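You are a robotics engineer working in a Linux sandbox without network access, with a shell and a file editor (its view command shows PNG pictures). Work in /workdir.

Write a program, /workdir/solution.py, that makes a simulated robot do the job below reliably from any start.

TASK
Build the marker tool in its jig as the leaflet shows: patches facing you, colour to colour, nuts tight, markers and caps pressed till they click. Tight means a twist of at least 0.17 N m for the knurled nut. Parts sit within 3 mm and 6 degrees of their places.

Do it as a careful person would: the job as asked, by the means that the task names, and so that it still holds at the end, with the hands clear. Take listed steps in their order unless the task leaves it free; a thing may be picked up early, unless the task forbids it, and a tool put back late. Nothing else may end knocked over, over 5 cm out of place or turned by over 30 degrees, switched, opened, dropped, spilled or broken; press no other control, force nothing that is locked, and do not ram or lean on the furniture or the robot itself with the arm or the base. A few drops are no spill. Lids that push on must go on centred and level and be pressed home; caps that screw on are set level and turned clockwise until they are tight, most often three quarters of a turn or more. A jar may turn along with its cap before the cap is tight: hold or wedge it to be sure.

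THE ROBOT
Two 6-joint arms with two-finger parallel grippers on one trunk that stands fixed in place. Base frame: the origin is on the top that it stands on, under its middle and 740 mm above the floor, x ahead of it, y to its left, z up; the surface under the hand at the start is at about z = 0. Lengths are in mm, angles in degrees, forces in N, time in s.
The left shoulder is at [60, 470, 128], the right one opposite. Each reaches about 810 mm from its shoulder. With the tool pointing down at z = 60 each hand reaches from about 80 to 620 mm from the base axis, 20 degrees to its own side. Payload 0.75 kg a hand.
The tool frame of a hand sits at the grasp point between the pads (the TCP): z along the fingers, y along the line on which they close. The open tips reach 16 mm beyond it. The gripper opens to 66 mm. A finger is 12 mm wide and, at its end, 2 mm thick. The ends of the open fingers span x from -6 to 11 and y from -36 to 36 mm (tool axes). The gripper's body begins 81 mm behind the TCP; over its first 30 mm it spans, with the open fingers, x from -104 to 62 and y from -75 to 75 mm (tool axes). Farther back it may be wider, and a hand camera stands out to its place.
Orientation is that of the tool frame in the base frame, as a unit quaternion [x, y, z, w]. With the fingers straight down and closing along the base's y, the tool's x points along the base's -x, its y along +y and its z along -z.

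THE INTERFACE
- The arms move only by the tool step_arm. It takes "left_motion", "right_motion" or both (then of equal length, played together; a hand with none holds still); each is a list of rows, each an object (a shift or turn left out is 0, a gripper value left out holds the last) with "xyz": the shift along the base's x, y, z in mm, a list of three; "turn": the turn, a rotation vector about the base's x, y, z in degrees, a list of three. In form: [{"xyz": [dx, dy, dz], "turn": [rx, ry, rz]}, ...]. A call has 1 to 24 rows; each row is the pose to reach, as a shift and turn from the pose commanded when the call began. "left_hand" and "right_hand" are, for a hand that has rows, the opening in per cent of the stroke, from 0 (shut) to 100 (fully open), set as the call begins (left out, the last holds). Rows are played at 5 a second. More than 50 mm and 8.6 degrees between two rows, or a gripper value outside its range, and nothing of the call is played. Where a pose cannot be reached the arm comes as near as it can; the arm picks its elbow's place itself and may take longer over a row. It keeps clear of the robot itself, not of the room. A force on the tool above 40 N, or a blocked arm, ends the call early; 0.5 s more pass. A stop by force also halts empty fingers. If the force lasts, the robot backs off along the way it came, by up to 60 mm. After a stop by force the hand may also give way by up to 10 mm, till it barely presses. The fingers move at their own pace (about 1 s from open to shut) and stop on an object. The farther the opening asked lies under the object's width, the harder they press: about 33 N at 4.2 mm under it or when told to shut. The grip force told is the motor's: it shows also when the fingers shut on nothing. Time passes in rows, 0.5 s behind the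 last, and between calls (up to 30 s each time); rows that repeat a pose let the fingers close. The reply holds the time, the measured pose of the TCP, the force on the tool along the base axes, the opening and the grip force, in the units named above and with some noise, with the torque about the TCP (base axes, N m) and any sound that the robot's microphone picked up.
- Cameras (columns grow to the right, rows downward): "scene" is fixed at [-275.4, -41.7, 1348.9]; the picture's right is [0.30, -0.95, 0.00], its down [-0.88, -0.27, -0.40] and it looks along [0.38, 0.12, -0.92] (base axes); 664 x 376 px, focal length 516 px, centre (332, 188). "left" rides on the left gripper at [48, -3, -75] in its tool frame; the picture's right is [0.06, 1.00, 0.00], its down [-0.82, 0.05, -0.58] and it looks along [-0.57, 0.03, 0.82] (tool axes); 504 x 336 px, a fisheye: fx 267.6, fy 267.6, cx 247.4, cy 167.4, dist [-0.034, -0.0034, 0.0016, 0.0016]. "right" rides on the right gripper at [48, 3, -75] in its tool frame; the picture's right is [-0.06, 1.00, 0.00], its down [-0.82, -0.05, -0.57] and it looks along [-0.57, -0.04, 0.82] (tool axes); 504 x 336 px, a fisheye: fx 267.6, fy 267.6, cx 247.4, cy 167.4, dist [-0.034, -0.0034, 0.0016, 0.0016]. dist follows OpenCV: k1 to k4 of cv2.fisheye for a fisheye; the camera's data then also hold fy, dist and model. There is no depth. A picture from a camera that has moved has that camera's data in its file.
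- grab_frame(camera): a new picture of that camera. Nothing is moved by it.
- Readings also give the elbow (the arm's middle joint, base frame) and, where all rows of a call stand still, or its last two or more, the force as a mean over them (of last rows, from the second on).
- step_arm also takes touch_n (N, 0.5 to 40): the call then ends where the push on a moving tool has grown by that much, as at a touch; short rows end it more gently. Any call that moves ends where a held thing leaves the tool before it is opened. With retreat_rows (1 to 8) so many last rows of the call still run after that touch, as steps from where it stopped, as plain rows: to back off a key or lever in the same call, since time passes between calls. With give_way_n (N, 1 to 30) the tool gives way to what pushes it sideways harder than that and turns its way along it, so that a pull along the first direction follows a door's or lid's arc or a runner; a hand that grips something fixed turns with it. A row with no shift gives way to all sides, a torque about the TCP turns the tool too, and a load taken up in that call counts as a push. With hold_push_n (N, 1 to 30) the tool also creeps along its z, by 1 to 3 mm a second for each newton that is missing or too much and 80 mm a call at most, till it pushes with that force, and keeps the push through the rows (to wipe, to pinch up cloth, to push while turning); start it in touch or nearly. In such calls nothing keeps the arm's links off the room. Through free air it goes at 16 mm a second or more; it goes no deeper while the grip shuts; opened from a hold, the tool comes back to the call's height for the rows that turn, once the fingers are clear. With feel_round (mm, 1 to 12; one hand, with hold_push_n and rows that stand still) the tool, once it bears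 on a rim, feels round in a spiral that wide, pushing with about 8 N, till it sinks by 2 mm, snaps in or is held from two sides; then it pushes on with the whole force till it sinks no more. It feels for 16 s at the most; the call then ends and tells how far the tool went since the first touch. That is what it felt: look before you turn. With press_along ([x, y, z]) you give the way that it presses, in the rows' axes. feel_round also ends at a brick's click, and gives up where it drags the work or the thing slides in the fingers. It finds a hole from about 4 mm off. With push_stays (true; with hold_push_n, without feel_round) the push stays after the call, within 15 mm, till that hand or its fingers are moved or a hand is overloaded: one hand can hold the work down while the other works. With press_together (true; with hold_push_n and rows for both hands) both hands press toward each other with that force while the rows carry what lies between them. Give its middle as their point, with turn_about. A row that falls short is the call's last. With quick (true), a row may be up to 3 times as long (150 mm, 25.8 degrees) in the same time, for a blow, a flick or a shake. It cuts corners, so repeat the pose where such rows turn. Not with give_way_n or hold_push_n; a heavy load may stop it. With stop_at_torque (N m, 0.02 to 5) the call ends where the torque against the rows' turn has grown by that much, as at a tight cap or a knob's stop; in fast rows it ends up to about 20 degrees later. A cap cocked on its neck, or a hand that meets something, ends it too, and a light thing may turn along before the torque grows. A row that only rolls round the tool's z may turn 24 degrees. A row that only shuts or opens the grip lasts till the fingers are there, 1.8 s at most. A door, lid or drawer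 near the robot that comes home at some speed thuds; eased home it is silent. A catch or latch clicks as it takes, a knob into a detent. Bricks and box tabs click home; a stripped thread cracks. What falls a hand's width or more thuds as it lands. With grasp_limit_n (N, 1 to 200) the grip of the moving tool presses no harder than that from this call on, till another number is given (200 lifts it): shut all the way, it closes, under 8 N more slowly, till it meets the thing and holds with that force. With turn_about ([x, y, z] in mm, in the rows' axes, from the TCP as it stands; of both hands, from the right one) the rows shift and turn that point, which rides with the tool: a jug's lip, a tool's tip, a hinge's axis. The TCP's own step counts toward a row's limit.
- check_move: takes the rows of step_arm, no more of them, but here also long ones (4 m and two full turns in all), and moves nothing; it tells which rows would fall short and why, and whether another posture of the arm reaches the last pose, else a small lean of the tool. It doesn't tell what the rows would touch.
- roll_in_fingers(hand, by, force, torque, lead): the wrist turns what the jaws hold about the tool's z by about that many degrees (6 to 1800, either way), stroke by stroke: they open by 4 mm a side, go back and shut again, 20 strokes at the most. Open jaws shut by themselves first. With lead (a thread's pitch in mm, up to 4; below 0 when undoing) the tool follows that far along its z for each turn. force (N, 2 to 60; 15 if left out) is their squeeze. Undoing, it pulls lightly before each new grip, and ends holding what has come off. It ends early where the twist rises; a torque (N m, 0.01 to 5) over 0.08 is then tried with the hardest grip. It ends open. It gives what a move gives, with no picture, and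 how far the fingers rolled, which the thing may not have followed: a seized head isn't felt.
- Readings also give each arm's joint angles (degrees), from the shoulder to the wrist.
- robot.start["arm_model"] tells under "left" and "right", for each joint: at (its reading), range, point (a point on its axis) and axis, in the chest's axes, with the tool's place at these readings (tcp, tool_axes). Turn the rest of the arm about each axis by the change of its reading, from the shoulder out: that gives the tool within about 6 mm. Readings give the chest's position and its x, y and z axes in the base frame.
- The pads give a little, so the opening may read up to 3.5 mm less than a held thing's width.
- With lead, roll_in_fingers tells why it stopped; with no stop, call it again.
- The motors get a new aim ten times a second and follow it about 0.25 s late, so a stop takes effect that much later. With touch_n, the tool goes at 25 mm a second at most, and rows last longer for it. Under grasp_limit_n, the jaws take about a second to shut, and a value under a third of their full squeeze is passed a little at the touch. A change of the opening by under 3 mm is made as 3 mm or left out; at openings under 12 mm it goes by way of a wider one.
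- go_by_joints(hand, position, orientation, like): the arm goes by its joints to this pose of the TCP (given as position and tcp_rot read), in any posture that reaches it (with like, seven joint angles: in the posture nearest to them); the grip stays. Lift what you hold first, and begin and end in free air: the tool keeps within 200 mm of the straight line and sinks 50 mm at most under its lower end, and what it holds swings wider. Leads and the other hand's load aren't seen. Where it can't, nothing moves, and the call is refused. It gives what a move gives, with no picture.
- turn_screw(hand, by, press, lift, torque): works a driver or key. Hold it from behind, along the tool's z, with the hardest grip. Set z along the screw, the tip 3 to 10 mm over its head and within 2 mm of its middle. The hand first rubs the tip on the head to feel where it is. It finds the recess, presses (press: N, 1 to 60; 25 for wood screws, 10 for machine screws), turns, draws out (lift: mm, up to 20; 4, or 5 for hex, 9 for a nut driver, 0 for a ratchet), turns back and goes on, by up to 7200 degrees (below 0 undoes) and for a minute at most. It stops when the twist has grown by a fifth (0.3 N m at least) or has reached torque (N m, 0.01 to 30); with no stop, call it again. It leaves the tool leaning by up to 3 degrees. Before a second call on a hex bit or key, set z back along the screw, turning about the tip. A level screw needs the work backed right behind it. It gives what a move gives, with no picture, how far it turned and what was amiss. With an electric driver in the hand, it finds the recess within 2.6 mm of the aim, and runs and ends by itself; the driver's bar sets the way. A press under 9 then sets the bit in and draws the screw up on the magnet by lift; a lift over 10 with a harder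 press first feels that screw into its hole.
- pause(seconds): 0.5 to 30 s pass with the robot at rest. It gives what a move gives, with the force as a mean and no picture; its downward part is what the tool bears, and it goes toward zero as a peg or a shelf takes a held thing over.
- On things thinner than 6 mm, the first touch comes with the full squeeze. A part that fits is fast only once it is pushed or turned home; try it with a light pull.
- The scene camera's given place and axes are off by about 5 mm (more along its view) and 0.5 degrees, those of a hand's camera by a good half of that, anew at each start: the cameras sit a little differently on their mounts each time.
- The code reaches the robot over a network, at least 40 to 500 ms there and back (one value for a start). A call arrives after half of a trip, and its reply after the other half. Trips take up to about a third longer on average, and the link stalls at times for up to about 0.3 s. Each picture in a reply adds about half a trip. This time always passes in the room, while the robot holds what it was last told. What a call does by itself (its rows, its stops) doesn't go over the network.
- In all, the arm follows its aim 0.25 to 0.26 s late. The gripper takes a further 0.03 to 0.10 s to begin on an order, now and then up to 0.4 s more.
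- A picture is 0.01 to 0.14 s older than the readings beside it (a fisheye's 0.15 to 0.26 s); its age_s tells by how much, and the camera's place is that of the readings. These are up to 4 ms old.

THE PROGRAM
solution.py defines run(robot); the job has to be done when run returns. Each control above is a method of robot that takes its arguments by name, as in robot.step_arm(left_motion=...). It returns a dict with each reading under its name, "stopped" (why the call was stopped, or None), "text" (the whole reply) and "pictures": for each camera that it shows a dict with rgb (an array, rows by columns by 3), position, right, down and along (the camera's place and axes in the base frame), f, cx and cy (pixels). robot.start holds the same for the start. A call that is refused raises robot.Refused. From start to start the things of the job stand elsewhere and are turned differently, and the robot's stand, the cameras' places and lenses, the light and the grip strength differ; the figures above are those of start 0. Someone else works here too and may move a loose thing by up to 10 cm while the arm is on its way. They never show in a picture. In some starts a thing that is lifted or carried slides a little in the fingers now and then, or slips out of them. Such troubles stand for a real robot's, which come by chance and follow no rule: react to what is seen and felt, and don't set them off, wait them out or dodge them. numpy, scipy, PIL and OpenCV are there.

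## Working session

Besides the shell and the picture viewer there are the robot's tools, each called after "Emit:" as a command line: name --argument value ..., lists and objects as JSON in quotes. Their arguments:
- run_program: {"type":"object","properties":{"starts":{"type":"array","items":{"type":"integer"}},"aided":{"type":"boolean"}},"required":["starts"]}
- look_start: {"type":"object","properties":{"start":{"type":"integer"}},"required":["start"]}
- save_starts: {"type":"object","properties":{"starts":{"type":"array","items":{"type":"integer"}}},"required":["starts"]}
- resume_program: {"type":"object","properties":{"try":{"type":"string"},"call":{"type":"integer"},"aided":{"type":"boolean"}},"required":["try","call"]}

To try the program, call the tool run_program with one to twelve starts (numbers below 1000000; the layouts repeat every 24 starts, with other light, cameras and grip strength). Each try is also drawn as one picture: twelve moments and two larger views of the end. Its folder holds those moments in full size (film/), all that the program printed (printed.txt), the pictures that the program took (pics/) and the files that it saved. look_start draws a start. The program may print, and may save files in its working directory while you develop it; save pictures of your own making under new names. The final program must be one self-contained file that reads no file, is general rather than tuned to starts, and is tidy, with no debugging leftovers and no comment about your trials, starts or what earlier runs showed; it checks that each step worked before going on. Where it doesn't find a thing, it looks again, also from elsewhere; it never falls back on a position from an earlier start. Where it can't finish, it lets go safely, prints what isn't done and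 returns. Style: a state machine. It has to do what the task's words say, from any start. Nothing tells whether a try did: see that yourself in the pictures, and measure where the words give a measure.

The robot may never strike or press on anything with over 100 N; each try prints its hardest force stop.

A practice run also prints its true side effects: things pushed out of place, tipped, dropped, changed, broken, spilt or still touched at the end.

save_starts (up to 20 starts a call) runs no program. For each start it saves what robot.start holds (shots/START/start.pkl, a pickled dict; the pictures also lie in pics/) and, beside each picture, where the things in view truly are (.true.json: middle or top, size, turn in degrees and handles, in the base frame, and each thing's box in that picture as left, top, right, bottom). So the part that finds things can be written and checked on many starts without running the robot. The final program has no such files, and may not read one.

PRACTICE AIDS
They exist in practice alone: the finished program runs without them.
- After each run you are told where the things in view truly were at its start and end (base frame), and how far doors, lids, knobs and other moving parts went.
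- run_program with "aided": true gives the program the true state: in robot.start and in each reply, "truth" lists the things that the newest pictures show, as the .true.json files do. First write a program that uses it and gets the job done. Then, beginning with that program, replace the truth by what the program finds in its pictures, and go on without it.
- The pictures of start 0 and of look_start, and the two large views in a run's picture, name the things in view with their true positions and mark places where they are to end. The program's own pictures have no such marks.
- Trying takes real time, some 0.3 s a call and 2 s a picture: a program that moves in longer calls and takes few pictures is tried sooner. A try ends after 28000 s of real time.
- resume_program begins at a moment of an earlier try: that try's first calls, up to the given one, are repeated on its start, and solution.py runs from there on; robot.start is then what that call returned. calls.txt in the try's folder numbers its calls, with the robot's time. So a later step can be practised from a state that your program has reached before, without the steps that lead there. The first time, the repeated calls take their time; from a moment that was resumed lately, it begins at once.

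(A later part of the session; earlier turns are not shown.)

View /workdir/runs/060_start188/film.png

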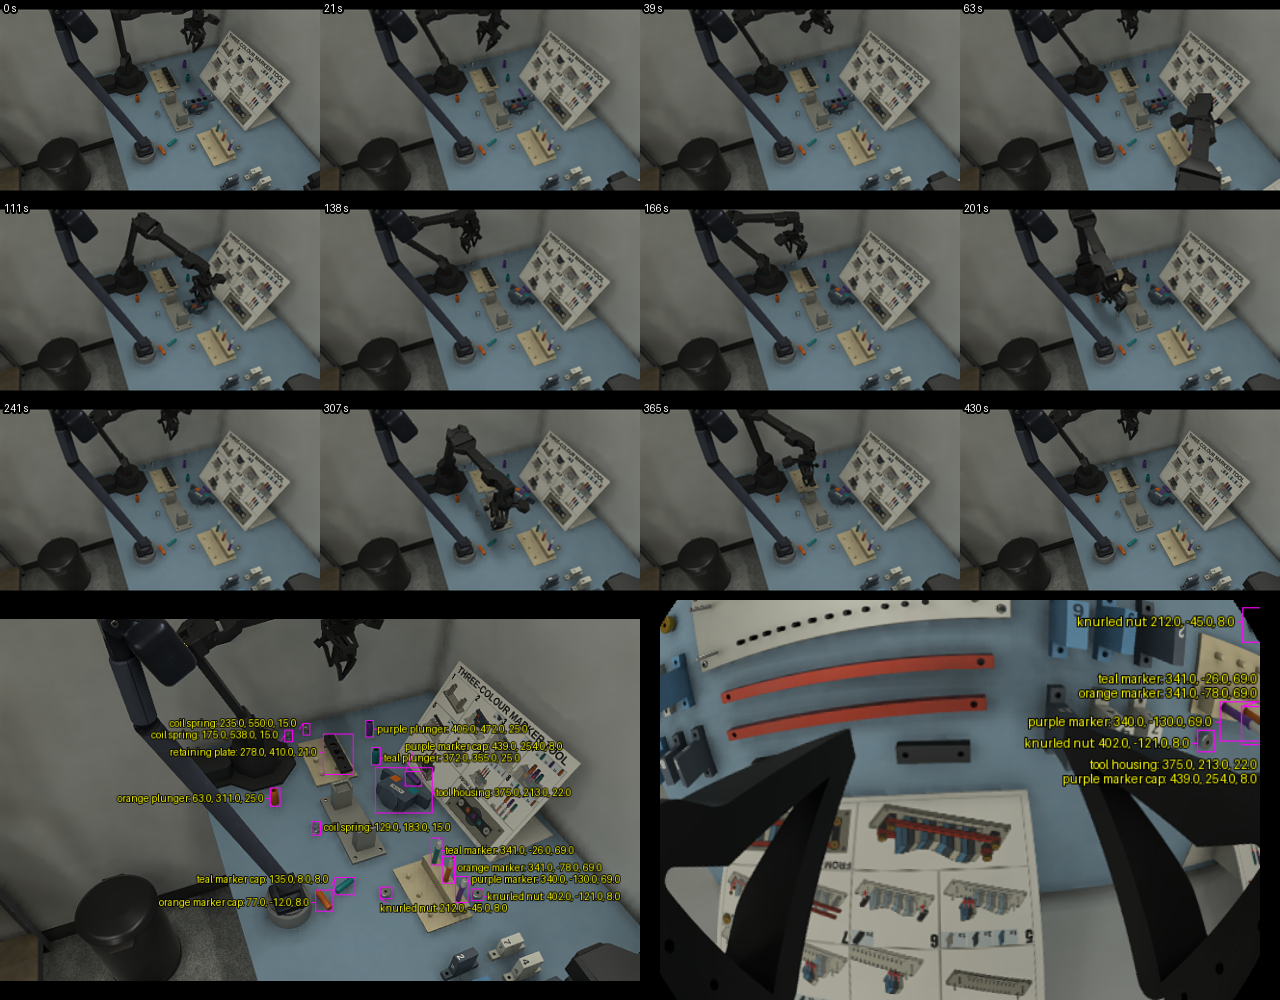

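```bash
cd /workdir; wc -l src/*.py; cat src/m_job.py
```

```text
   214 src/a_core.py
   198 src/b_arm.py
   189 src/c_view.py
   134 src/d_shapes.py
   107 src/e_fit.py
    49 src/f_parts.py
   150 src/g_room.py
   468 src/h_find.py
   216 src/i_grasp.py
   178 src/k_cell.py
   262 src/l_hands.py
   285 src/m_job.py
  2450 total


# ------------------------------------------------------------------- the job

# For each kind: its height in the housing when let go, how far above that it enters, and its carrying height.
FITS = {"housing": (0, 10, 90), "spring": (64.5, 15.5, 45), "plunger": (46.5, 33.5, 65), "plate": (80, 18, 50),
        "nut": (90, 8, 40), "marker": (56, 40, 65), "cap": (142, 20, 60)}
FASTENED = ("nut", "marker", "cap")
MOST_TROUBLES = 9
# Where a part is tried after it has caught, along the line of sight and across it.
RETRIES = ((0, 0), (0, 0), (-1, 0), (1, 0), (-0.4, 0.7), (0.4, -0.7), (-1.9, 0), (1.9, 0), (-0.7, -0.7), (0.7, 0.7))


class Step:
    """A part, and where along the housing it belongs."""

    def __init__(self, part, x=0.0):
        self.part, self.x = part, x
        self.done = self.let_in = self.lost = False
        self.troubles = self.catches = self.put_off = 0
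        self.blanks = []


class Job:
    """The state machine. Each state is a method that returns the next one."""

    def __init__(self, robot):
        self.cell = cell = Cell(robot)
        self.room = cell.room
        coloured = lambda kind: [Step(cell.add(kind, None, colour), x) for colour, x in zip(COLOURS, BORES)][::-1]
        self.steps = ([Step(cell.add("housing", None))] + [Step(cell.add("spring", None), x) for x in BORES]
                      + coloured("plunger") + [Step(cell.add("plate", None))]
                      + [Step(cell.add("nut", None), x) for x in STUDS] + coloured("marker") + coloured("cap"))
        self.step, self.housing = self.steps[0], self.steps[0].part
        self.hand = self.trouble = None
        self.aside = False

    def run(self):
        state = self.survey
        for _ in range(60 * len(self.steps)):
            try:
                state = state()
            except (Trouble, self.cell.robot.Refused) as trouble:
                print(f"trouble: {trouble}")
                self.trouble, state = trouble, self.recover
            if state is None:
                break
        undone = [str(step.part) for step in self.steps if not step.done]
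        print("not done: " + ", ".join(undone) if undone else "the marker tool is built")

    @property
    def part(self):
        return self.step.part

    @property
    def goal(self):
        frame = self.housing.T if self.steps[0].done else self.cell.jig.T @ pose(SEAT * EZ)
        return frame @ pose((self.step.x, 0, FITS[self.part.kind][0]))

    @property
    def anchor(self):
        """The thing that takes the part. Under the plate too little of the housing shows, so a nut goes by the jig."""
        if self.part.kind in ("housing", "nut"):
            return self.cell.jig
        kind = {"marker": "plunger", "cap": "marker"}.get(self.part.kind, "housing")
        return next(s.part for s in self.steps if s.part.kind == kind and s.part.colour in (None, self.part.colour))

    def survey(self):
        parts = [step.part for step in self.steps]
        self.cell.survey()
        self.cell.detect(parts, self.cell.views)
        print([str(s.part) for s in self.steps if s.part.T is None])  # DEV
        self.cell.fill_rack([part for part in parts if part.kind == "marker"])
        return self.choose

    def choose(self):
        self.hand = None
        _keep(self.cell.robot, self, str(self.step and self.step.part))  # DEV
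        pending = [step for step in self.steps if not step.done]
        if not pending:
            return self.finish
        pending.sort(key=lambda step: (list(FITS).index(step.part.kind), step.put_off))
        unseen = [step for step in pending if step.part.T is None and step.troubles < 2]
        in_the_way = [step for step in pending[1:] if pending[0].part is self.housing and self.on_jig(step.part)]
        self.step = (unseen + in_the_way + pending)[0]
        self.aside = self.step is not pending[0]
        if _STOP(self): return None  # DEV
        return self.search if self.step.lost or self.part.T is None else self.inspect

    def is_at_goal(self, aside, above):
        """Whether the part stands within some way of its place's axis, and no more than some way above it."""
        off = self.part.T[:3, 3] - self.goal[:3, 3]
        return not self.aside and norm(off[:2]) < aside and -10 < off[2] < above and not is_lying(self.part.T)

    def on_jig(self, part):
        return part.T is not None and np.all(np.abs(place(inverse(self.cell.jig.T), part.middle)[:2]) < (105, 50))

    def search(self):
        """Looks for the part round where it was last seen, then all over the bench for all that is missing."""
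        cell, part, step = self.cell, self.part, self.step
        if part.T is not None:
            x, y, _ = point = part.middle * (1, 1, 0)
            out = azimuth(point - cell.arm_for(point).shoulder)
            views = cell.look_at(point, out + np.array([-80, -25, 25, 80]), 230, self.room.things)
            cell.detect([part], views, (x - 140, x + 140, y - 140, y + 140), step.blanks)
        if part.T is None:
            missing = [s.part for s in self.steps if not s.done and s.part.T is None]
            cell.detect(missing, cell.comb(), blanks=step.blanks)
        if part.T is None:
            step.troubles += 1
            raise Trouble(f"the {part} was not found")
        print("  found", part, part.middle)  # DEV
        step.lost = False
        return self.choose

    def inspect(self):
        """Looks closely at a spring, which shows faintly, and at the ends of a part that lies."""
        part = self.part
        if part.kind == "spring":
            point = np.r_[part.middle[:2], support(self.room.standing(), part.middle[:2])]
            out = azimuth(point - self.cell.arm_for(point).shoulder)
            views = self.cell.look_at(part.middle, (out - 50, out + 50), skip=[part], slant=22)
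            found, sure = best_reading(views, ("spring",), None, self.room.standing(part), point)
            print("  inspect", part, found.middle, is_lying(found.T), len(views), round(sure, 2))  # DEV
            if sure < 0.4:
                self.step.blanks.append(part.middle)
                raise Lost("there is no spring where one was thought to be")
            part.T = found.T
        elif is_lying(part.T):
            views = [view for z, look in ((0, 0), (2 * part.shape.middle[2], 180)) for view in
                     self.cell.look_at(place(part.T, z * EZ), [azimuth(part.axis) + look], skip=[part], slant=22)]
            T, sure = refit(part, views, self.room.standing(part))
            if sure < 0.4:
                raise Lost(f"the {part} is not where it was")
            part.T = T
            print("  inspect", part, len(views), round(sure, 2), open_end_lead(part, views, self.room.standing(part)))  # DEV
            if part.kind != "marker" and open_end_lead(part, views, self.room.standing(part)) < 0:
                part.T = end_for_end(part)
        return self.plan

    def plan(self):
        """Plans to bring the part to its place or, failing that, to where the left arm can get at it."""
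        cell, part, rise = self.cell, self.part, FITS[self.part.kind][2]
        self.room.cramped = False
        plan = None if self.aside else plan_fit(self.room, cell.left, part, self.goal, rise)
        peers = [step for step in self.steps if step.part.kind == part.kind and not step.done]
        if plan is None and part.kind == "marker" and not self.aside and self.step.put_off < len(peers) - 1:
            self.step.put_off += 1
            return self.choose
        self.aside = plan is None
        arms = sorted(cell.arms, key=lambda arm: norm(part.middle - arm.shoulder))
        for self.room.cramped, tilt, arm in itertools.product((False, True), resting_tilts(part), arms):
            plan = plan or plan_aside(self.room, arm, cell.left, part, self.goal, rise, tilt)
        if plan is None:
            self.step.put_off += 1
            raise Trouble(f"there is no way to take the {part}")
        print(part, plan.arm.side, "aside" * self.aside, "cost %.1f lean %.0f" % (plan.cost, angle_between(plan.grasp.hold[:3, 2], -EZ)), plan.opening, plan.release)  # DEV
        self.hand = Hand(cell, part, plan)
        return self.pick

    def pick(self):
        self.hand.pick()
        if self.part.kind in FASTENED and self.is_at_goal(3, 7):
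            self.hand.resume()
            return self.screw if self.part.kind == "nut" else self.press
        self.hand.lift()
        return self.set_aside if self.aside else self.fit

    def set_aside(self):
        self.hand.set_down()
        return self.choose

    def put_back(self):
        """A spring turns in the fingers where it catches, so it is taken anew."""
        self.hand.put_back()
        return self.choose

    def fit(self):
        hand, kind = self.hand, self.part.kind
        _, entry, rise = FITS[kind]
        hand.carry(rise)
        hand.align(entry, self.anchor, RETRIES[self.step.catches % len(RETRIES)])
        if _STOP(self, "aligned"): return None  # DEV
        if kind == "housing":
            hand.enter(entry, 7)
            hand.sink(-3)
        elif kind == "nut":
            hand.start_thread(-np.sign(self.step.x) * self.housing.T[:3, 0])
            return self.screw
        else:
            hand.insert(entry, 4 * (kind in FASTENED))
        return self.press if kind in FASTENED else self.let_go

    def press(self):
        if not self.hand.press():
            self.hand.release()
            raise Trouble(f"the {self.part} did not click")
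        return self.let_go

    def screw(self):
        self.hand.screw()
        return self.let_go

    def let_go(self):
        self.step.let_in = True
        self.hand.release()
        return self.check

    def check(self):
        """Makes sure by sight that the part is in its place."""
        cell, part, step = self.cell, self.part, self.step
        self.hand = None
        if part.kind == "spring":
            return self.check_spring
        goal, others = self.goal, self.room.standing(part)
        part.T = max(spins_of(part, goal), key=lambda T: np.trace(T[:3, :3].T @ part.T[:3, :3]))
        views = [] if part is self.housing else [cell.picture(cell.left)]
        for looks in ((-50, 50), (-90, 0)) if part is self.housing else ((), (-50, 50)):
            views += cell.look_at(part.middle + 10 * EZ, looks, 170, self.room.things, 22)
            for view in views:
                view.set_pose(inverse(cell.drift(view)) @ view.T)
            T, share = seated_pose(part, views, others)
            print("  check", twist_between(part.T, T), round(share, 2))  # DEV
            off = T[:3, 3] - goal[:3, 3]
            seated = norm(off[:2]) < 2.8 and -5 < off[2] < 2.8 and angle_between(T[:3, 2], goal[:3, 2]) < 4
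            if share > 0.3 and seated and (step.let_in or part.kind not in FASTENED):
                part.T = flat_pose(*T[:2, 3], SEAT, yaw_of(T)) if part is self.housing else part.T
                step.done = True
                return self.choose
        step.let_in = False
        if share > 0.3:
            part.T = T
            raise Trouble(f"the {part} is not seated")
        raise Lost(f"the {part} is not in its place")

    def check_spring(self):
        """Looks for the wire in the bore. In deep shade none shows; then it must have been let go inside."""
        cell, mouth = self.cell, self.housing.T @ pose((self.step.x, 0, HOUSING_TOP))
        seen = glints_in(mouth, cell.picture(cell.left))
        for look in (-60, 10, 80):
            seen = seen or any(glints_in(mouth, view) for view in cell.look_at(mouth[:3, 3], [look], 150, self.room.things, -12))
        print("  glints", seen)  # DEV
        if not seen and not self.step.let_in:
            raise Lost("the spring is not in its bore")
        self.part.T, self.step.done = None, True
        return self.choose

    def recover(self):
        """Gets the hand clear, and goes on from what it holds."""
        step, hand, caught = self.step, self.hand, isinstance(self.trouble, Caught)
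        step.catches += caught
        step.troubles += not caught or step.catches > len(RETRIES)
        if step.troubles > MOST_TROUBLES:
            return {1: self.give_up, 2: self.give_up, 3: self.finish}.get(step.troubles - MOST_TROUBLES)
        if self.cell.jig is None:
            return self.survey
        taken = hand is not None and hand.taken is not None
        if hand is not None and not taken:
            self.room.shunned.append(hand.plan.source @ inverse(hand.plan.grasp.hold))
        if hand is not None and hand.withdraw(FITS[self.part.kind][2]):
            if self.part.kind == "spring" and caught:
                return self.put_back
            return self.set_aside if self.aside else self.fit
        if taken and self.is_at_goal(30, 90):
            return self.check
        step.lost = taken or isinstance(self.trouble, Lost)
        if step.lost and self.part.T is not None:
            self.part.T = shifted(self.part.T, (10 - place(self.part.T, self.part.shape.rims)[:, 2].min()) * EZ)
        return self.choose

    def give_up(self):
        """Puts back a part that is still in the hand."""
        hand = self.hand
        if hand is not None and hand.withdraw(FITS[self.part.kind][2]):
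            hand.put_back()
        return self.finish

    def finish(self):
        for arm in self.cell.arms:
            self.cell.park(arm)
        return None


def run(robot):
    Job(robot).run()
```

```bash
cd /workdir; cat src/l_hands.py src/k_cell.py
```

```text
# ------------------------------------------------------------------ handling

STROKE = 160.0
# Twists in N m as they are read; the wrist's own friction takes about 0.06 of them.
SEATED, TIGHT, AMPLE = 0.16, 0.24, 0.28


class Lost(Trouble):
    """A part is not where it was thought to be."""


class Caught(Trouble):
    """A part has met the rim of its place."""


class Hand:
    """One arm taking one part and bringing it somewhere, by a plan."""

    def __init__(self, cell, part, plan):
        self.cell, self.room, self.part, self.plan, self.arm = cell, cell.room, part, plan, plan.arm
        self.goal, self.taken = plan.target, None
        self.friction = 0.0  # the upward force that is read while the hand sinks freely
        self.least_sure = 0.25

    @property
    def holding(self):
        return self.arm.opening == 0 and -5 < self.arm.width - self.plan.grasp.width < 2.5

    @property
    def part_pose(self):
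        return self.arm.T @ self.arm.hold

    @property
    def height(self):
        return self.part_pose[2, 3] - self.goal[2, 3]

    @property
    def tip(self):
        """The point of the part that enters first, in the tool's frame."""
        return place(self.arm.hold, 65 * EZ * (self.part.kind == "housing"))

    def tool_at(self, above):
        """The tool's pose with the part at a height above its goal."""
        return shifted(self.goal, above * EZ) @ inverse(self.arm.hold)

    def pick(self):
        arm, part, plan = self.arm, self.part, self.plan
        spin = inverse(part.T) @ plan.source
        tool = lambda: part.T @ spin @ inverse(plan.grasp.hold)
        self.cell.travel(arm, reachable(arm, backed(tool(), HOVER)), width=plan.opening)
        views = []
        for distance in (20, 0):
            views.append(self.cell.picture(arm))
            T, sure = refit(part, views, self.room.standing(part))
            print("  pick", part, twist_between(part.T, T), round(sure, 2))  # DEV
            if sure < 0.4:
                raise Lost(f"the {part} is not where it was")
            part.T = T
            if part.kind == "cap" and open_end_lead(part, views, self.room.standing(part)) < -0.1:
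                part.T = end_for_end(part)
                raise Trouble(f"the {part} lies the other way round")
            arm.move(backed(tool(), distance), 14, rest=2)
        arm.settle(tool(), side=0.9, height=0.9, tries=4)
        arm.grip(0, 5, grasp_limit_n=200)
        hold = inverse(arm.T) @ part.T @ spin
        print("  grip", arm.width, twist_between(plan.grasp.hold, hold))  # DEV
        if not self.holding:
            raise Lost(f"the {part} is not between the fingers")
        self.taken = shifted(hold, -place(hold, self.plan.grasp.point)[1] * EY)
        arm.load, arm.hold = part, self.taken

    def lift(self):
        self.arm.move(shifted(self.arm.T, GRIPS[self.part.kind][3] * EZ), 12, rest=2)
        self.look()

    def resume(self):
        """Takes a part that was gripped in its place as fitted, however it is turned about its axis."""
        R = self.part_pose[:3, :3]
        self.goal = pose(self.goal[:3, 3], turn_onto(R[:, 2], self.goal[:3, 2]) @ R)

    def look(self):
        """Takes a picture, and from it how the part sits in the fingers."""
        arm, part = self.arm, self.part
        view = self.cell.picture(arm)
        if not self.holding:
            raise Lost(f"the {part} has left the fingers")
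        hold, sure = held_part(view, part, self.taken, self.plan.grasp.point)
        print("  hold", twist_between(self.taken, hold), round(sure, 2), arm.width)  # DEV
        if sure > self.least_sure:
            arm.hold = hold
            if part.kind == "spring":  # it shows far better against some grounds than others
                self.least_sure = max(self.least_sure, 0.8 * sure)
            elif norm(twist_between(self.taken, hold)) > 3.5:
                self.taken = hold
        return view

    def carry(self, rise):
        self.cell.travel(self.arm, reachable(self.arm, self.tool_at(rise)))

    def align(self, entry, anchor, offset):
        """Brings the part near to where it enters, measuring it against the anchor on the way.

        The offset is counted along the line of sight and across it.
        """
        arm, planned, views = self.arm, self.plan.target, []
        self.friction = 2.0
        for above, side in ((entry + 16, 2.5), (entry + 4, 1.5)):
            arm.move(self.tool_at(above), 14, rest=2)
            self.friction = min(max(self.friction, arm.force[2]), 6.0)
            arm.settle(self.tool_at(above), self.tip, side, 2.0, 3)
            views.append(self.look())
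            T = anchor_pose(anchor, self.cell.drift(views[-1]) @ anchor.T, views, self.room.standing(anchor))
            aside = about(2, azimuth(planned[:3, 3] - views[-1].eye))[:, :2] @ offset
            self.goal = shifted(planned, place(T @ inverse(anchor.T), planned[:3, 3]) - planned[:3, 3] + aside)
            print("  anchor goal", self.goal[:3, 3] - planned[:3, 3], self.friction)  # DEV

    def enter(self, entry, depth):
        """Swings the part through its entry by the shoulder alone, which keeps it best to its line."""
        arm = self.arm
        q = arm.solve(self.tool_at(entry), arm.q)
        if q is None:
            raise Trouble(f"the place of the {self.part} is out of reach")
        poised = arm.tool(q + arm.swing(self.tip, 3))
        arm.settle(poised, self.tip, 0.45, 1.2, 9, 1.5 if self.part.kind in ROUND else 0.35)
        print("  aligned", -arm.miss(poised, self.tip), twist_between(poised, arm.T)[3:])  # DEV
        arm.follow([arm.q + arm.swing(self.tip, entry - depth - self.height)], 3, free=False)
        print("  enter", entry - depth, twist_between(self.goal, self.part_pose), self.arm.force)  # DEV

    def sink(self, above, speed=4.0):
        """Lowers the part toward a height above its goal. Returns the height that it gets to."""
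        self.arm.move(self.tool_at(above), speed, free=False)
        print("  sink", above, twist_between(self.goal, self.part_pose), self.arm.force)  # DEV
        if not self.holding:
            raise Lost(f"the {self.part} has left the fingers")
        return self.height

    def insert(self, entry, end):
        """Takes the part from just above its entry down to a height above its goal, if nothing is in its way."""
        self.enter(entry, 7)
        caught = self.height > entry - 4 or self.sink(entry - 12, 3) > entry - 9
        if caught or self.arm.force[2] > self.friction + 4.5 or self.sink(end) > end + 4:
            raise Caught(f"the {self.part} does not go in")

    def spin(self, above, first, last):
        """Turns the part clockwise about its own axis, from one angle to another, at a height above its goal."""
        turns = np.linspace(first, last, math.ceil(abs(last - first) / 7) + 1)
        path = [reachable(self.arm, twisted(self.tool_at(above), -a * np.eye(6)[5], self.goal[:3, 3])) for a in turns]
        self.arm.follow([q for q in path if q is not None], free=False)

    def start_thread(self, inward):
        """Sets a nut on its stud and gives it a first turn. A nudge or two then tell whether the stud holds it."""
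        arm = self.arm
        self.enter(8, 4)
        forth, back = min(arm.q[5] + STROKE, 150), arm.q[5] - STROKE
        self.spin(4.5, 0, forth)
        before, gone = arm.T, 0.0
        for reach in (4.5, 8.0):
            arm.move(shifted(before, reach * inward + 0.5 * EZ), 3, rest=2, free=False)
            print("  nudge", round(-arm.miss(before) @ inward, 2), self.part_pose[:3, 3] - self.goal[:3, 3], arm.force)  # DEV
            was, gone = gone, -arm.miss(before) @ inward
            if gone - was < 1.55:
                arm.move(shifted(before, max(was - 1.5, 0) * inward), 3, free=False)
                return
        self.spin(7.5, forth, back)  # so that a thread that has taken after all does not lift the housing
        raise Caught("the nut does not go onto its stud")

    def press(self):
        """Presses the part straight down, harder and harder, till it clicks. Returns whether it did."""
        arm, before = self.arm, self.cell.clicks
        self.sink(-1, 3)
        touch = arm.aim_q
        for force in (10, 16, 22, 27, 32):
            if self.cell.clicks > before or arm.force[2] > 32:
                break
            aims = arm.subdivide([touch + arm.bend(-force * EZ, self.part_pose[:3, 3])], 3)
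            stopped = arm.play(aims + aims[-1:] * 2)["stopped"]
            print("  press", force, twist_between(self.goal, self.part_pose), arm.force, stopped)  # DEV
            if stopped:
                raise Trouble(f"pressing the {self.part} was stopped: {stopped}")
        arm.play(arm.subdivide([touch], 6))
        return self.cell.clicks > before

    def roll(self, q6, step, **options):
        """Turns the last joint alone, by a step a row."""
        first = self.arm.aim_q
        angles = np.linspace(first[5], q6, math.ceil(abs(q6 - first[5]) / step) + 2)[1:]
        reply = self.arm.play([np.r_[first[:5], angle] for angle in (*angles, q6)], **options)
        if options: print("  roll", round(self.arm.q[5]), self.arm.force, self.arm.torque, (reply["stopped"] or "")[:70])  # DEV
        return reply

    def regrip(self, q6, force):
        """Lets go of a nut on its stud, looks where it is and takes it again with the wrist turned back."""
        arm, nut = self.arm, self.part
        arm.grip(34, 3)
        nut.T, share = fit_edges(nut.shape, nut.T, [self.cell.picture(arm)], (0.7, 0.7, 2, 1, 1, 1), reaches=(6, 4, 3, 2, 1.5, 1))
        print("  nut", twist_between(self.goal, nut.T), round(share, 2), arm.T[:3, 3] - nut.T[:3, 3])  # DEV
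        nut.T = shifted(self.goal, np.clip(nut.T[2, 3] - self.goal[2, 3], 0, 6) * EZ)
        self.roll(q6, 22)
        arm.settle(pose(nut.T[:3, 3] + self.plan.grasp.hold[2, 3] * EZ, arm.T[:3, :3]), side=1, height=1.2, tries=3)
        arm.grip(0, 3, grasp_limit_n=force)
        if not self.holding:
            raise Lost("the nut is not on its stud")

    def screw(self):
        """Spins a nut down its stud, stroke by stroke, and tightens it on its seat."""
        self.arm.load, borne = None, 0.0
        for _ in range(14):
            if borne < SEATED:
                self.regrip(STROKE, 15)
            if borne > SEATED or self.roll(-STROKE, 20, stop_at_torque=0.15)["stopped"]:
                borne = self.tighten()
            if borne > TIGHT:
                return
        raise Trouble("the nut does not get tight")

    def tighten(self):
        """Turns the nut slowly with a firm grip, past a rib of its knurl at most. Returns the twist that it bore."""
        arm, twists, borne = self.arm, [0.0, 0.0], 0.0
        self.regrip(60, 200)
        for _ in range(17):
            self.roll(arm.aim_q[5] - 3, 3)
            twists.append(arm.torque[2])
            borne = max(borne, np.mean(twists[-3:]))
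            if borne > AMPLE or borne > TIGHT and twists[-1] < SEATED:
                break
        print("  tighten", np.array(twists[2:]), round(borne, 2))  # DEV
        self.roll(arm.q[5], 3)
        return borne

    def set_down(self):
        self.carry(50)
        self.arm.move(self.tool_at(12), 14, rest=2)
        self.look()
        self.arm.settle(self.tool_at(5), side=2, height=1.5, tries=2)
        self.sink(-0.3, 3)
        self.release()

    def put_back(self):
        self.goal, self.plan.release = self.plan.source, self.plan.opening
        self.set_down()

    def release(self):
        arm = self.arm
        arm.grip(None, 2)
        arm.load = None
        arm.grip(self.plan.release, 4, grasp_limit_n=200)
        arm.move(backed(arm.T, HOVER), 12, rest=2)

    def withdraw(self, rise):
        """Takes the hand out of a tight place, with the part if it still holds it. Returns whether it does."""
        arm = self.arm
        arm.grip(None, 2)
        if not self.holding:
            arm.load = None
        if arm.load is None and arm.opening == 0 and arm.width > 2:
            arm.grip(arm.width + 10, 4, grasp_limit_n=200)
        T = backed(arm.T, HOVER) if arm.load is None else shifted(arm.T, np.clip(rise - self.height, 0, 70) * EZ)
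        if self.room.clearance(arm, arm.q, arm.width) < 15 and arm.line(T) is not None:
            arm.move(T, 10, rest=2)
        return arm.load is not None


# ------------------------------------------------------------------ the cell

PARK = {"left": (300, 470, 260), "right": (300, -470, 260)}
# Place of the tool, heading of the camera, lean and its heading.
SURVEY = {
    "left": [((190, 270, 200), -15, -20, -5), ((180, 140, 210), 0, -25, -20), ((190, 260, 210), 25, 20, -155),
             ((350, 110, 180), 70, 25, -110), ((420, 470, 210), 155, -25, 170), ((340, 420, 210), 25, -25, 30),
             ((260, 440, 220), 15, -20, 0), ((410, 460, 190), 25, 30, -145), ((220, 430, 180), -45, 0, 0),
             ((170, 80, 210), 125, 30, -35), ((390, 280, 210), 165, 20, -20), ((410, 490, 250), -170, 30, 20)],
    "right": [((390, -110, 230), -65, 20, 100), ((390, -40, 200), -35, 25, 130), ((160, 30, 200), 5, 20, 160),
              ((170, -110, 220), 95, -20, 90), ((310, -100, 190), 95, -20, 85), ((320, -180, 190), 100, 5, -55),
              ((350, -170, 200), 160, 20, -35), ((410, -100, 230), -180, 30, -25)],
}


class Cell:
    """The two arms in their room, and what they have found there."""

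    def __init__(self, robot):
        self.robot, self.room = robot, Room()
        self.left, self.right = self.arms = [Arm(self, side) for side in ("left", "right")]
        self.views, self.combings, self.clicks = [], 0, 0
        self.jig = None

    def call(self, name, **arguments):
        reply = getattr(self.robot, name)(**arguments)
        if reply.get("heard"): print("  HEARD", reply["heard"])  # DEV
        self.clicks += any(word in str(reply.get("heard")) for word in ("snap", "click"))
        if "left_position" in reply:
            for arm in self.arms:
                arm.take(reply)
                if arm.load is not None:
                    arm.load.T = arm.T @ arm.hold
        return reply

    def picture(self, arm):
        return View(arm, self.call("grab_frame", camera=arm.side)["pictures"][arm.side])

    def travel(self, arm, q, rest=2, width=None):
        """Goes to joint readings through free air, after the other arm has made room."""
        for other in self.arms:
            if other is not arm and q is not None:
                self.park(other)
        self.go(arm, q, rest, width)

    def park(self, arm):
        if norm(arm.T[:3, 3] - PARK[arm.side]) > 40:
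            self.go(arm, reachable(arm, pose(PARK[arm.side], tool_turn(0))), 0)

    def go(self, arm, q, rest, width=None):
        """The fingers narrow before the way, and widen after it."""
        if width is not None and width < arm.width - 2:
            arm.grip(width, 4)
        way = None if q is None else self.room.way(arm, q, arm.width)
        if way is None:
            raise Trouble(f"the {arm.side} arm has no free way")
        arm.follow(way, rest=rest)
        if width is not None and width > arm.width + 2:
            arm.grip(width, 4)

    def look_from(self, arm, q):
        self.travel(arm, q, width=66 if arm.load is None else None)
        return self.picture(arm)

    def arm_for(self, point):
        return self.left if point[1] > -30 else self.right

    def look_at(self, point, looks, far=150.0, skip=(), slant=5):
        """Views of a point along about the given headings."""
        arm, views = self.arm_for(point), []
        for look in looks:
            q = viewpoint(self.room, arm, point, look, far, skip, slant)
            if q is not None and self.room.way(arm, q, 66, False) is not None:
                views.append(self.look_from(arm, q))
        return views

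    def look_over(self):
        """Views of the whole bench, with both hands."""
        views = []
        for arm in self.arms:
            for point, *turns in SURVEY[arm.side]:
                for lift in (0, 50):
                    q = reachable(arm, pose(point + lift * EZ, tool_turn(*turns)))
                    if q is not None and self.room.clearance(arm, q, 66) > 5 and self.room.way(arm, q, 66, False) is not None:
                        views.append(self.look_from(arm, q))
                        break
        return views

    def comb(self):
        """Closer views of the whole bench, from other sides each time."""
        self.combings += 1
        views = []
        for row, y in enumerate(range(540, -240, -130)):
            for column, x in enumerate((150, 310, 470)[::1 - 2 * (row % 2)]):
                point = np.array([x, y, 0.0])
                swing = wrap(100 * (row + column) + 70 * self.combings, 240)
                views += self.look_at(point, [azimuth(point - self.arm_for(point).shoulder) + swing], 240, self.room.things)
        return views

    def add(self, kind, T, colour=None, shape=None):
        self.room.things.append(Thing(kind, shape or SHAPES[kind], T, colour))
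        return self.room.things[-1]

    def survey(self):
        """Looks over the bench with both hands, calibrates the arms and finds the large things."""
        room = self.room
        guess = self.add("leaflet", pose((455, 200, 0), about(1, 30)), shape=Shape([(0, 10, -260, 260, 0, 330)]))
        try:
            self.views = self.look_over()
        finally:
            room.things.remove(guess)
        points = calibrate(self.arms, self.views)
        for arm in self.arms:
            balance_colours(arm, self.views)
        jig, share = find_big("jig", Chart(self.views, (80, 420, 0, 400)), [], yaws=range(78, 103, 3))
        if share < 0.4:
            raise Trouble("the jig was not found")
        for arm in self.arms:
            arm.fix[14] -= jig[2, 3]
        for view in self.views:
            view.set_pose(shifted(view.T, -jig[2, 3] * EZ))
        self.jig = self.add("jig", flat_pose(*jig[:2, 3], 0, yaw_of(jig) - 180))
        bench = self.jig.T @ flat_pose(0, 0, 0, 90)
        room.wall = place(bench, (0, 436, 0))[1]
        self.add("other kit", bench, shape=Shape([(-60, 215, -900, -405, 0, 80), (250, 420, -900, -535, 0, 260)]))
        room.things.append(find_leaflet(bench, points - jig[2, 3] * EZ, self.views, room.standing()))
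        chart = Chart(self.views, step=2.5)
        for kind, yaws in (("marker rack", range(-150, -30, 4)), ("plate rack", range(-150, -30, 4))):
            T, share = find_big(kind, chart, room.standing(), yaws=yaws)
            if share > 0.35:
                self.add(kind, T)

    def drift(self, view):
        """The small motion from the surveyed jig to the one in a view: what the arm's calibration leaves there."""
        jig = self.jig
        T, share = fit_edges(jig.shape, jig.T, [view], (1, 1, 0.6, 0.1, 0.1, 0.2), self.room.standing(jig), (6, 4, 3, 2, 1, 1))
        return T @ inverse(jig.T) if share > 0.4 else pose()

    @property
    def holes(self):
        return [t.T @ pose((x, 0, 8.5)) for t in self.room.things if t.kind == "marker rack" for x in (-52, 0, 52)]

    def fill_rack(self, markers):
        """Takes markers that did not show to stand in the rack's other holes, till a closer look tells."""
        free = [T for T in self.holes if all(m.T is None or norm(m.T - T) > 5 for m in markers)]
        for marker, T in zip([m for m in markers if m.T is None], free):
            marker.T = T

    def detect(self, lost, views, bounds=BENCH, blanks=()):
        """Looks for lost parts in the views, the plainest kinds first. Blanks are places known to be empty."""
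        room, fine, coarse = self.room, Chart(views, bounds, 2.0), Chart(views, bounds, 3.0)
        of = lambda *kinds: [part for part in lost if part.kind in kinds and part.T is None]
        for part in lost:
            part.T = None
        for part in of("housing"):
            T, share = find_big("housing", fine, room.standing(), yaws=range(0, 180, 4))
            if share > 0.4:
                others = room.standing()
                part.T = max((T, T @ flat_pose(0, 0, 0, 180)), key=lambda T: patches_match(T, views, others))
        for part in of("plate"):
            T, share = find_big("plate", fine, room.standing(), (16.0, 0.0), range(0, 180, 4))
            part.T = T if share > 0.4 else None
        for part in of("marker"):
            shown = [colour_shown(part, T, views, room.standing()) for T in self.holes]
            part.T = self.holes[np.argmax(shown)] if max(shown, default=0) > 0.3 else None
        if of("nut"):
            for part, (found, likeness) in zip(of("nut"), find_nuts(fine, room.standing())):
                part.T = found.T if likeness > 0.5 else None
        for colour, *sought in [(colour, "plunger", "cap", "marker") for colour in COLOURS] + [(None, "spring"), (None, "nut")]:
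            wanted = [part for part in of(*sought) if part.colour == colour]
            kinds = sorted({part.kind for part in wanted})
            readings = find_blobs(coarse, kinds, colour, room.standing(), 5 if colour else 10) if wanted else []
            for found, contrast in readings:
                part = next((part for part in wanted if part.kind == found.kind and part.T is None), None)
                if part is not None and contrast > 0.4 and all(norm(found.middle - p) > 15 for p in blanks):
                    part.T = found.T
```

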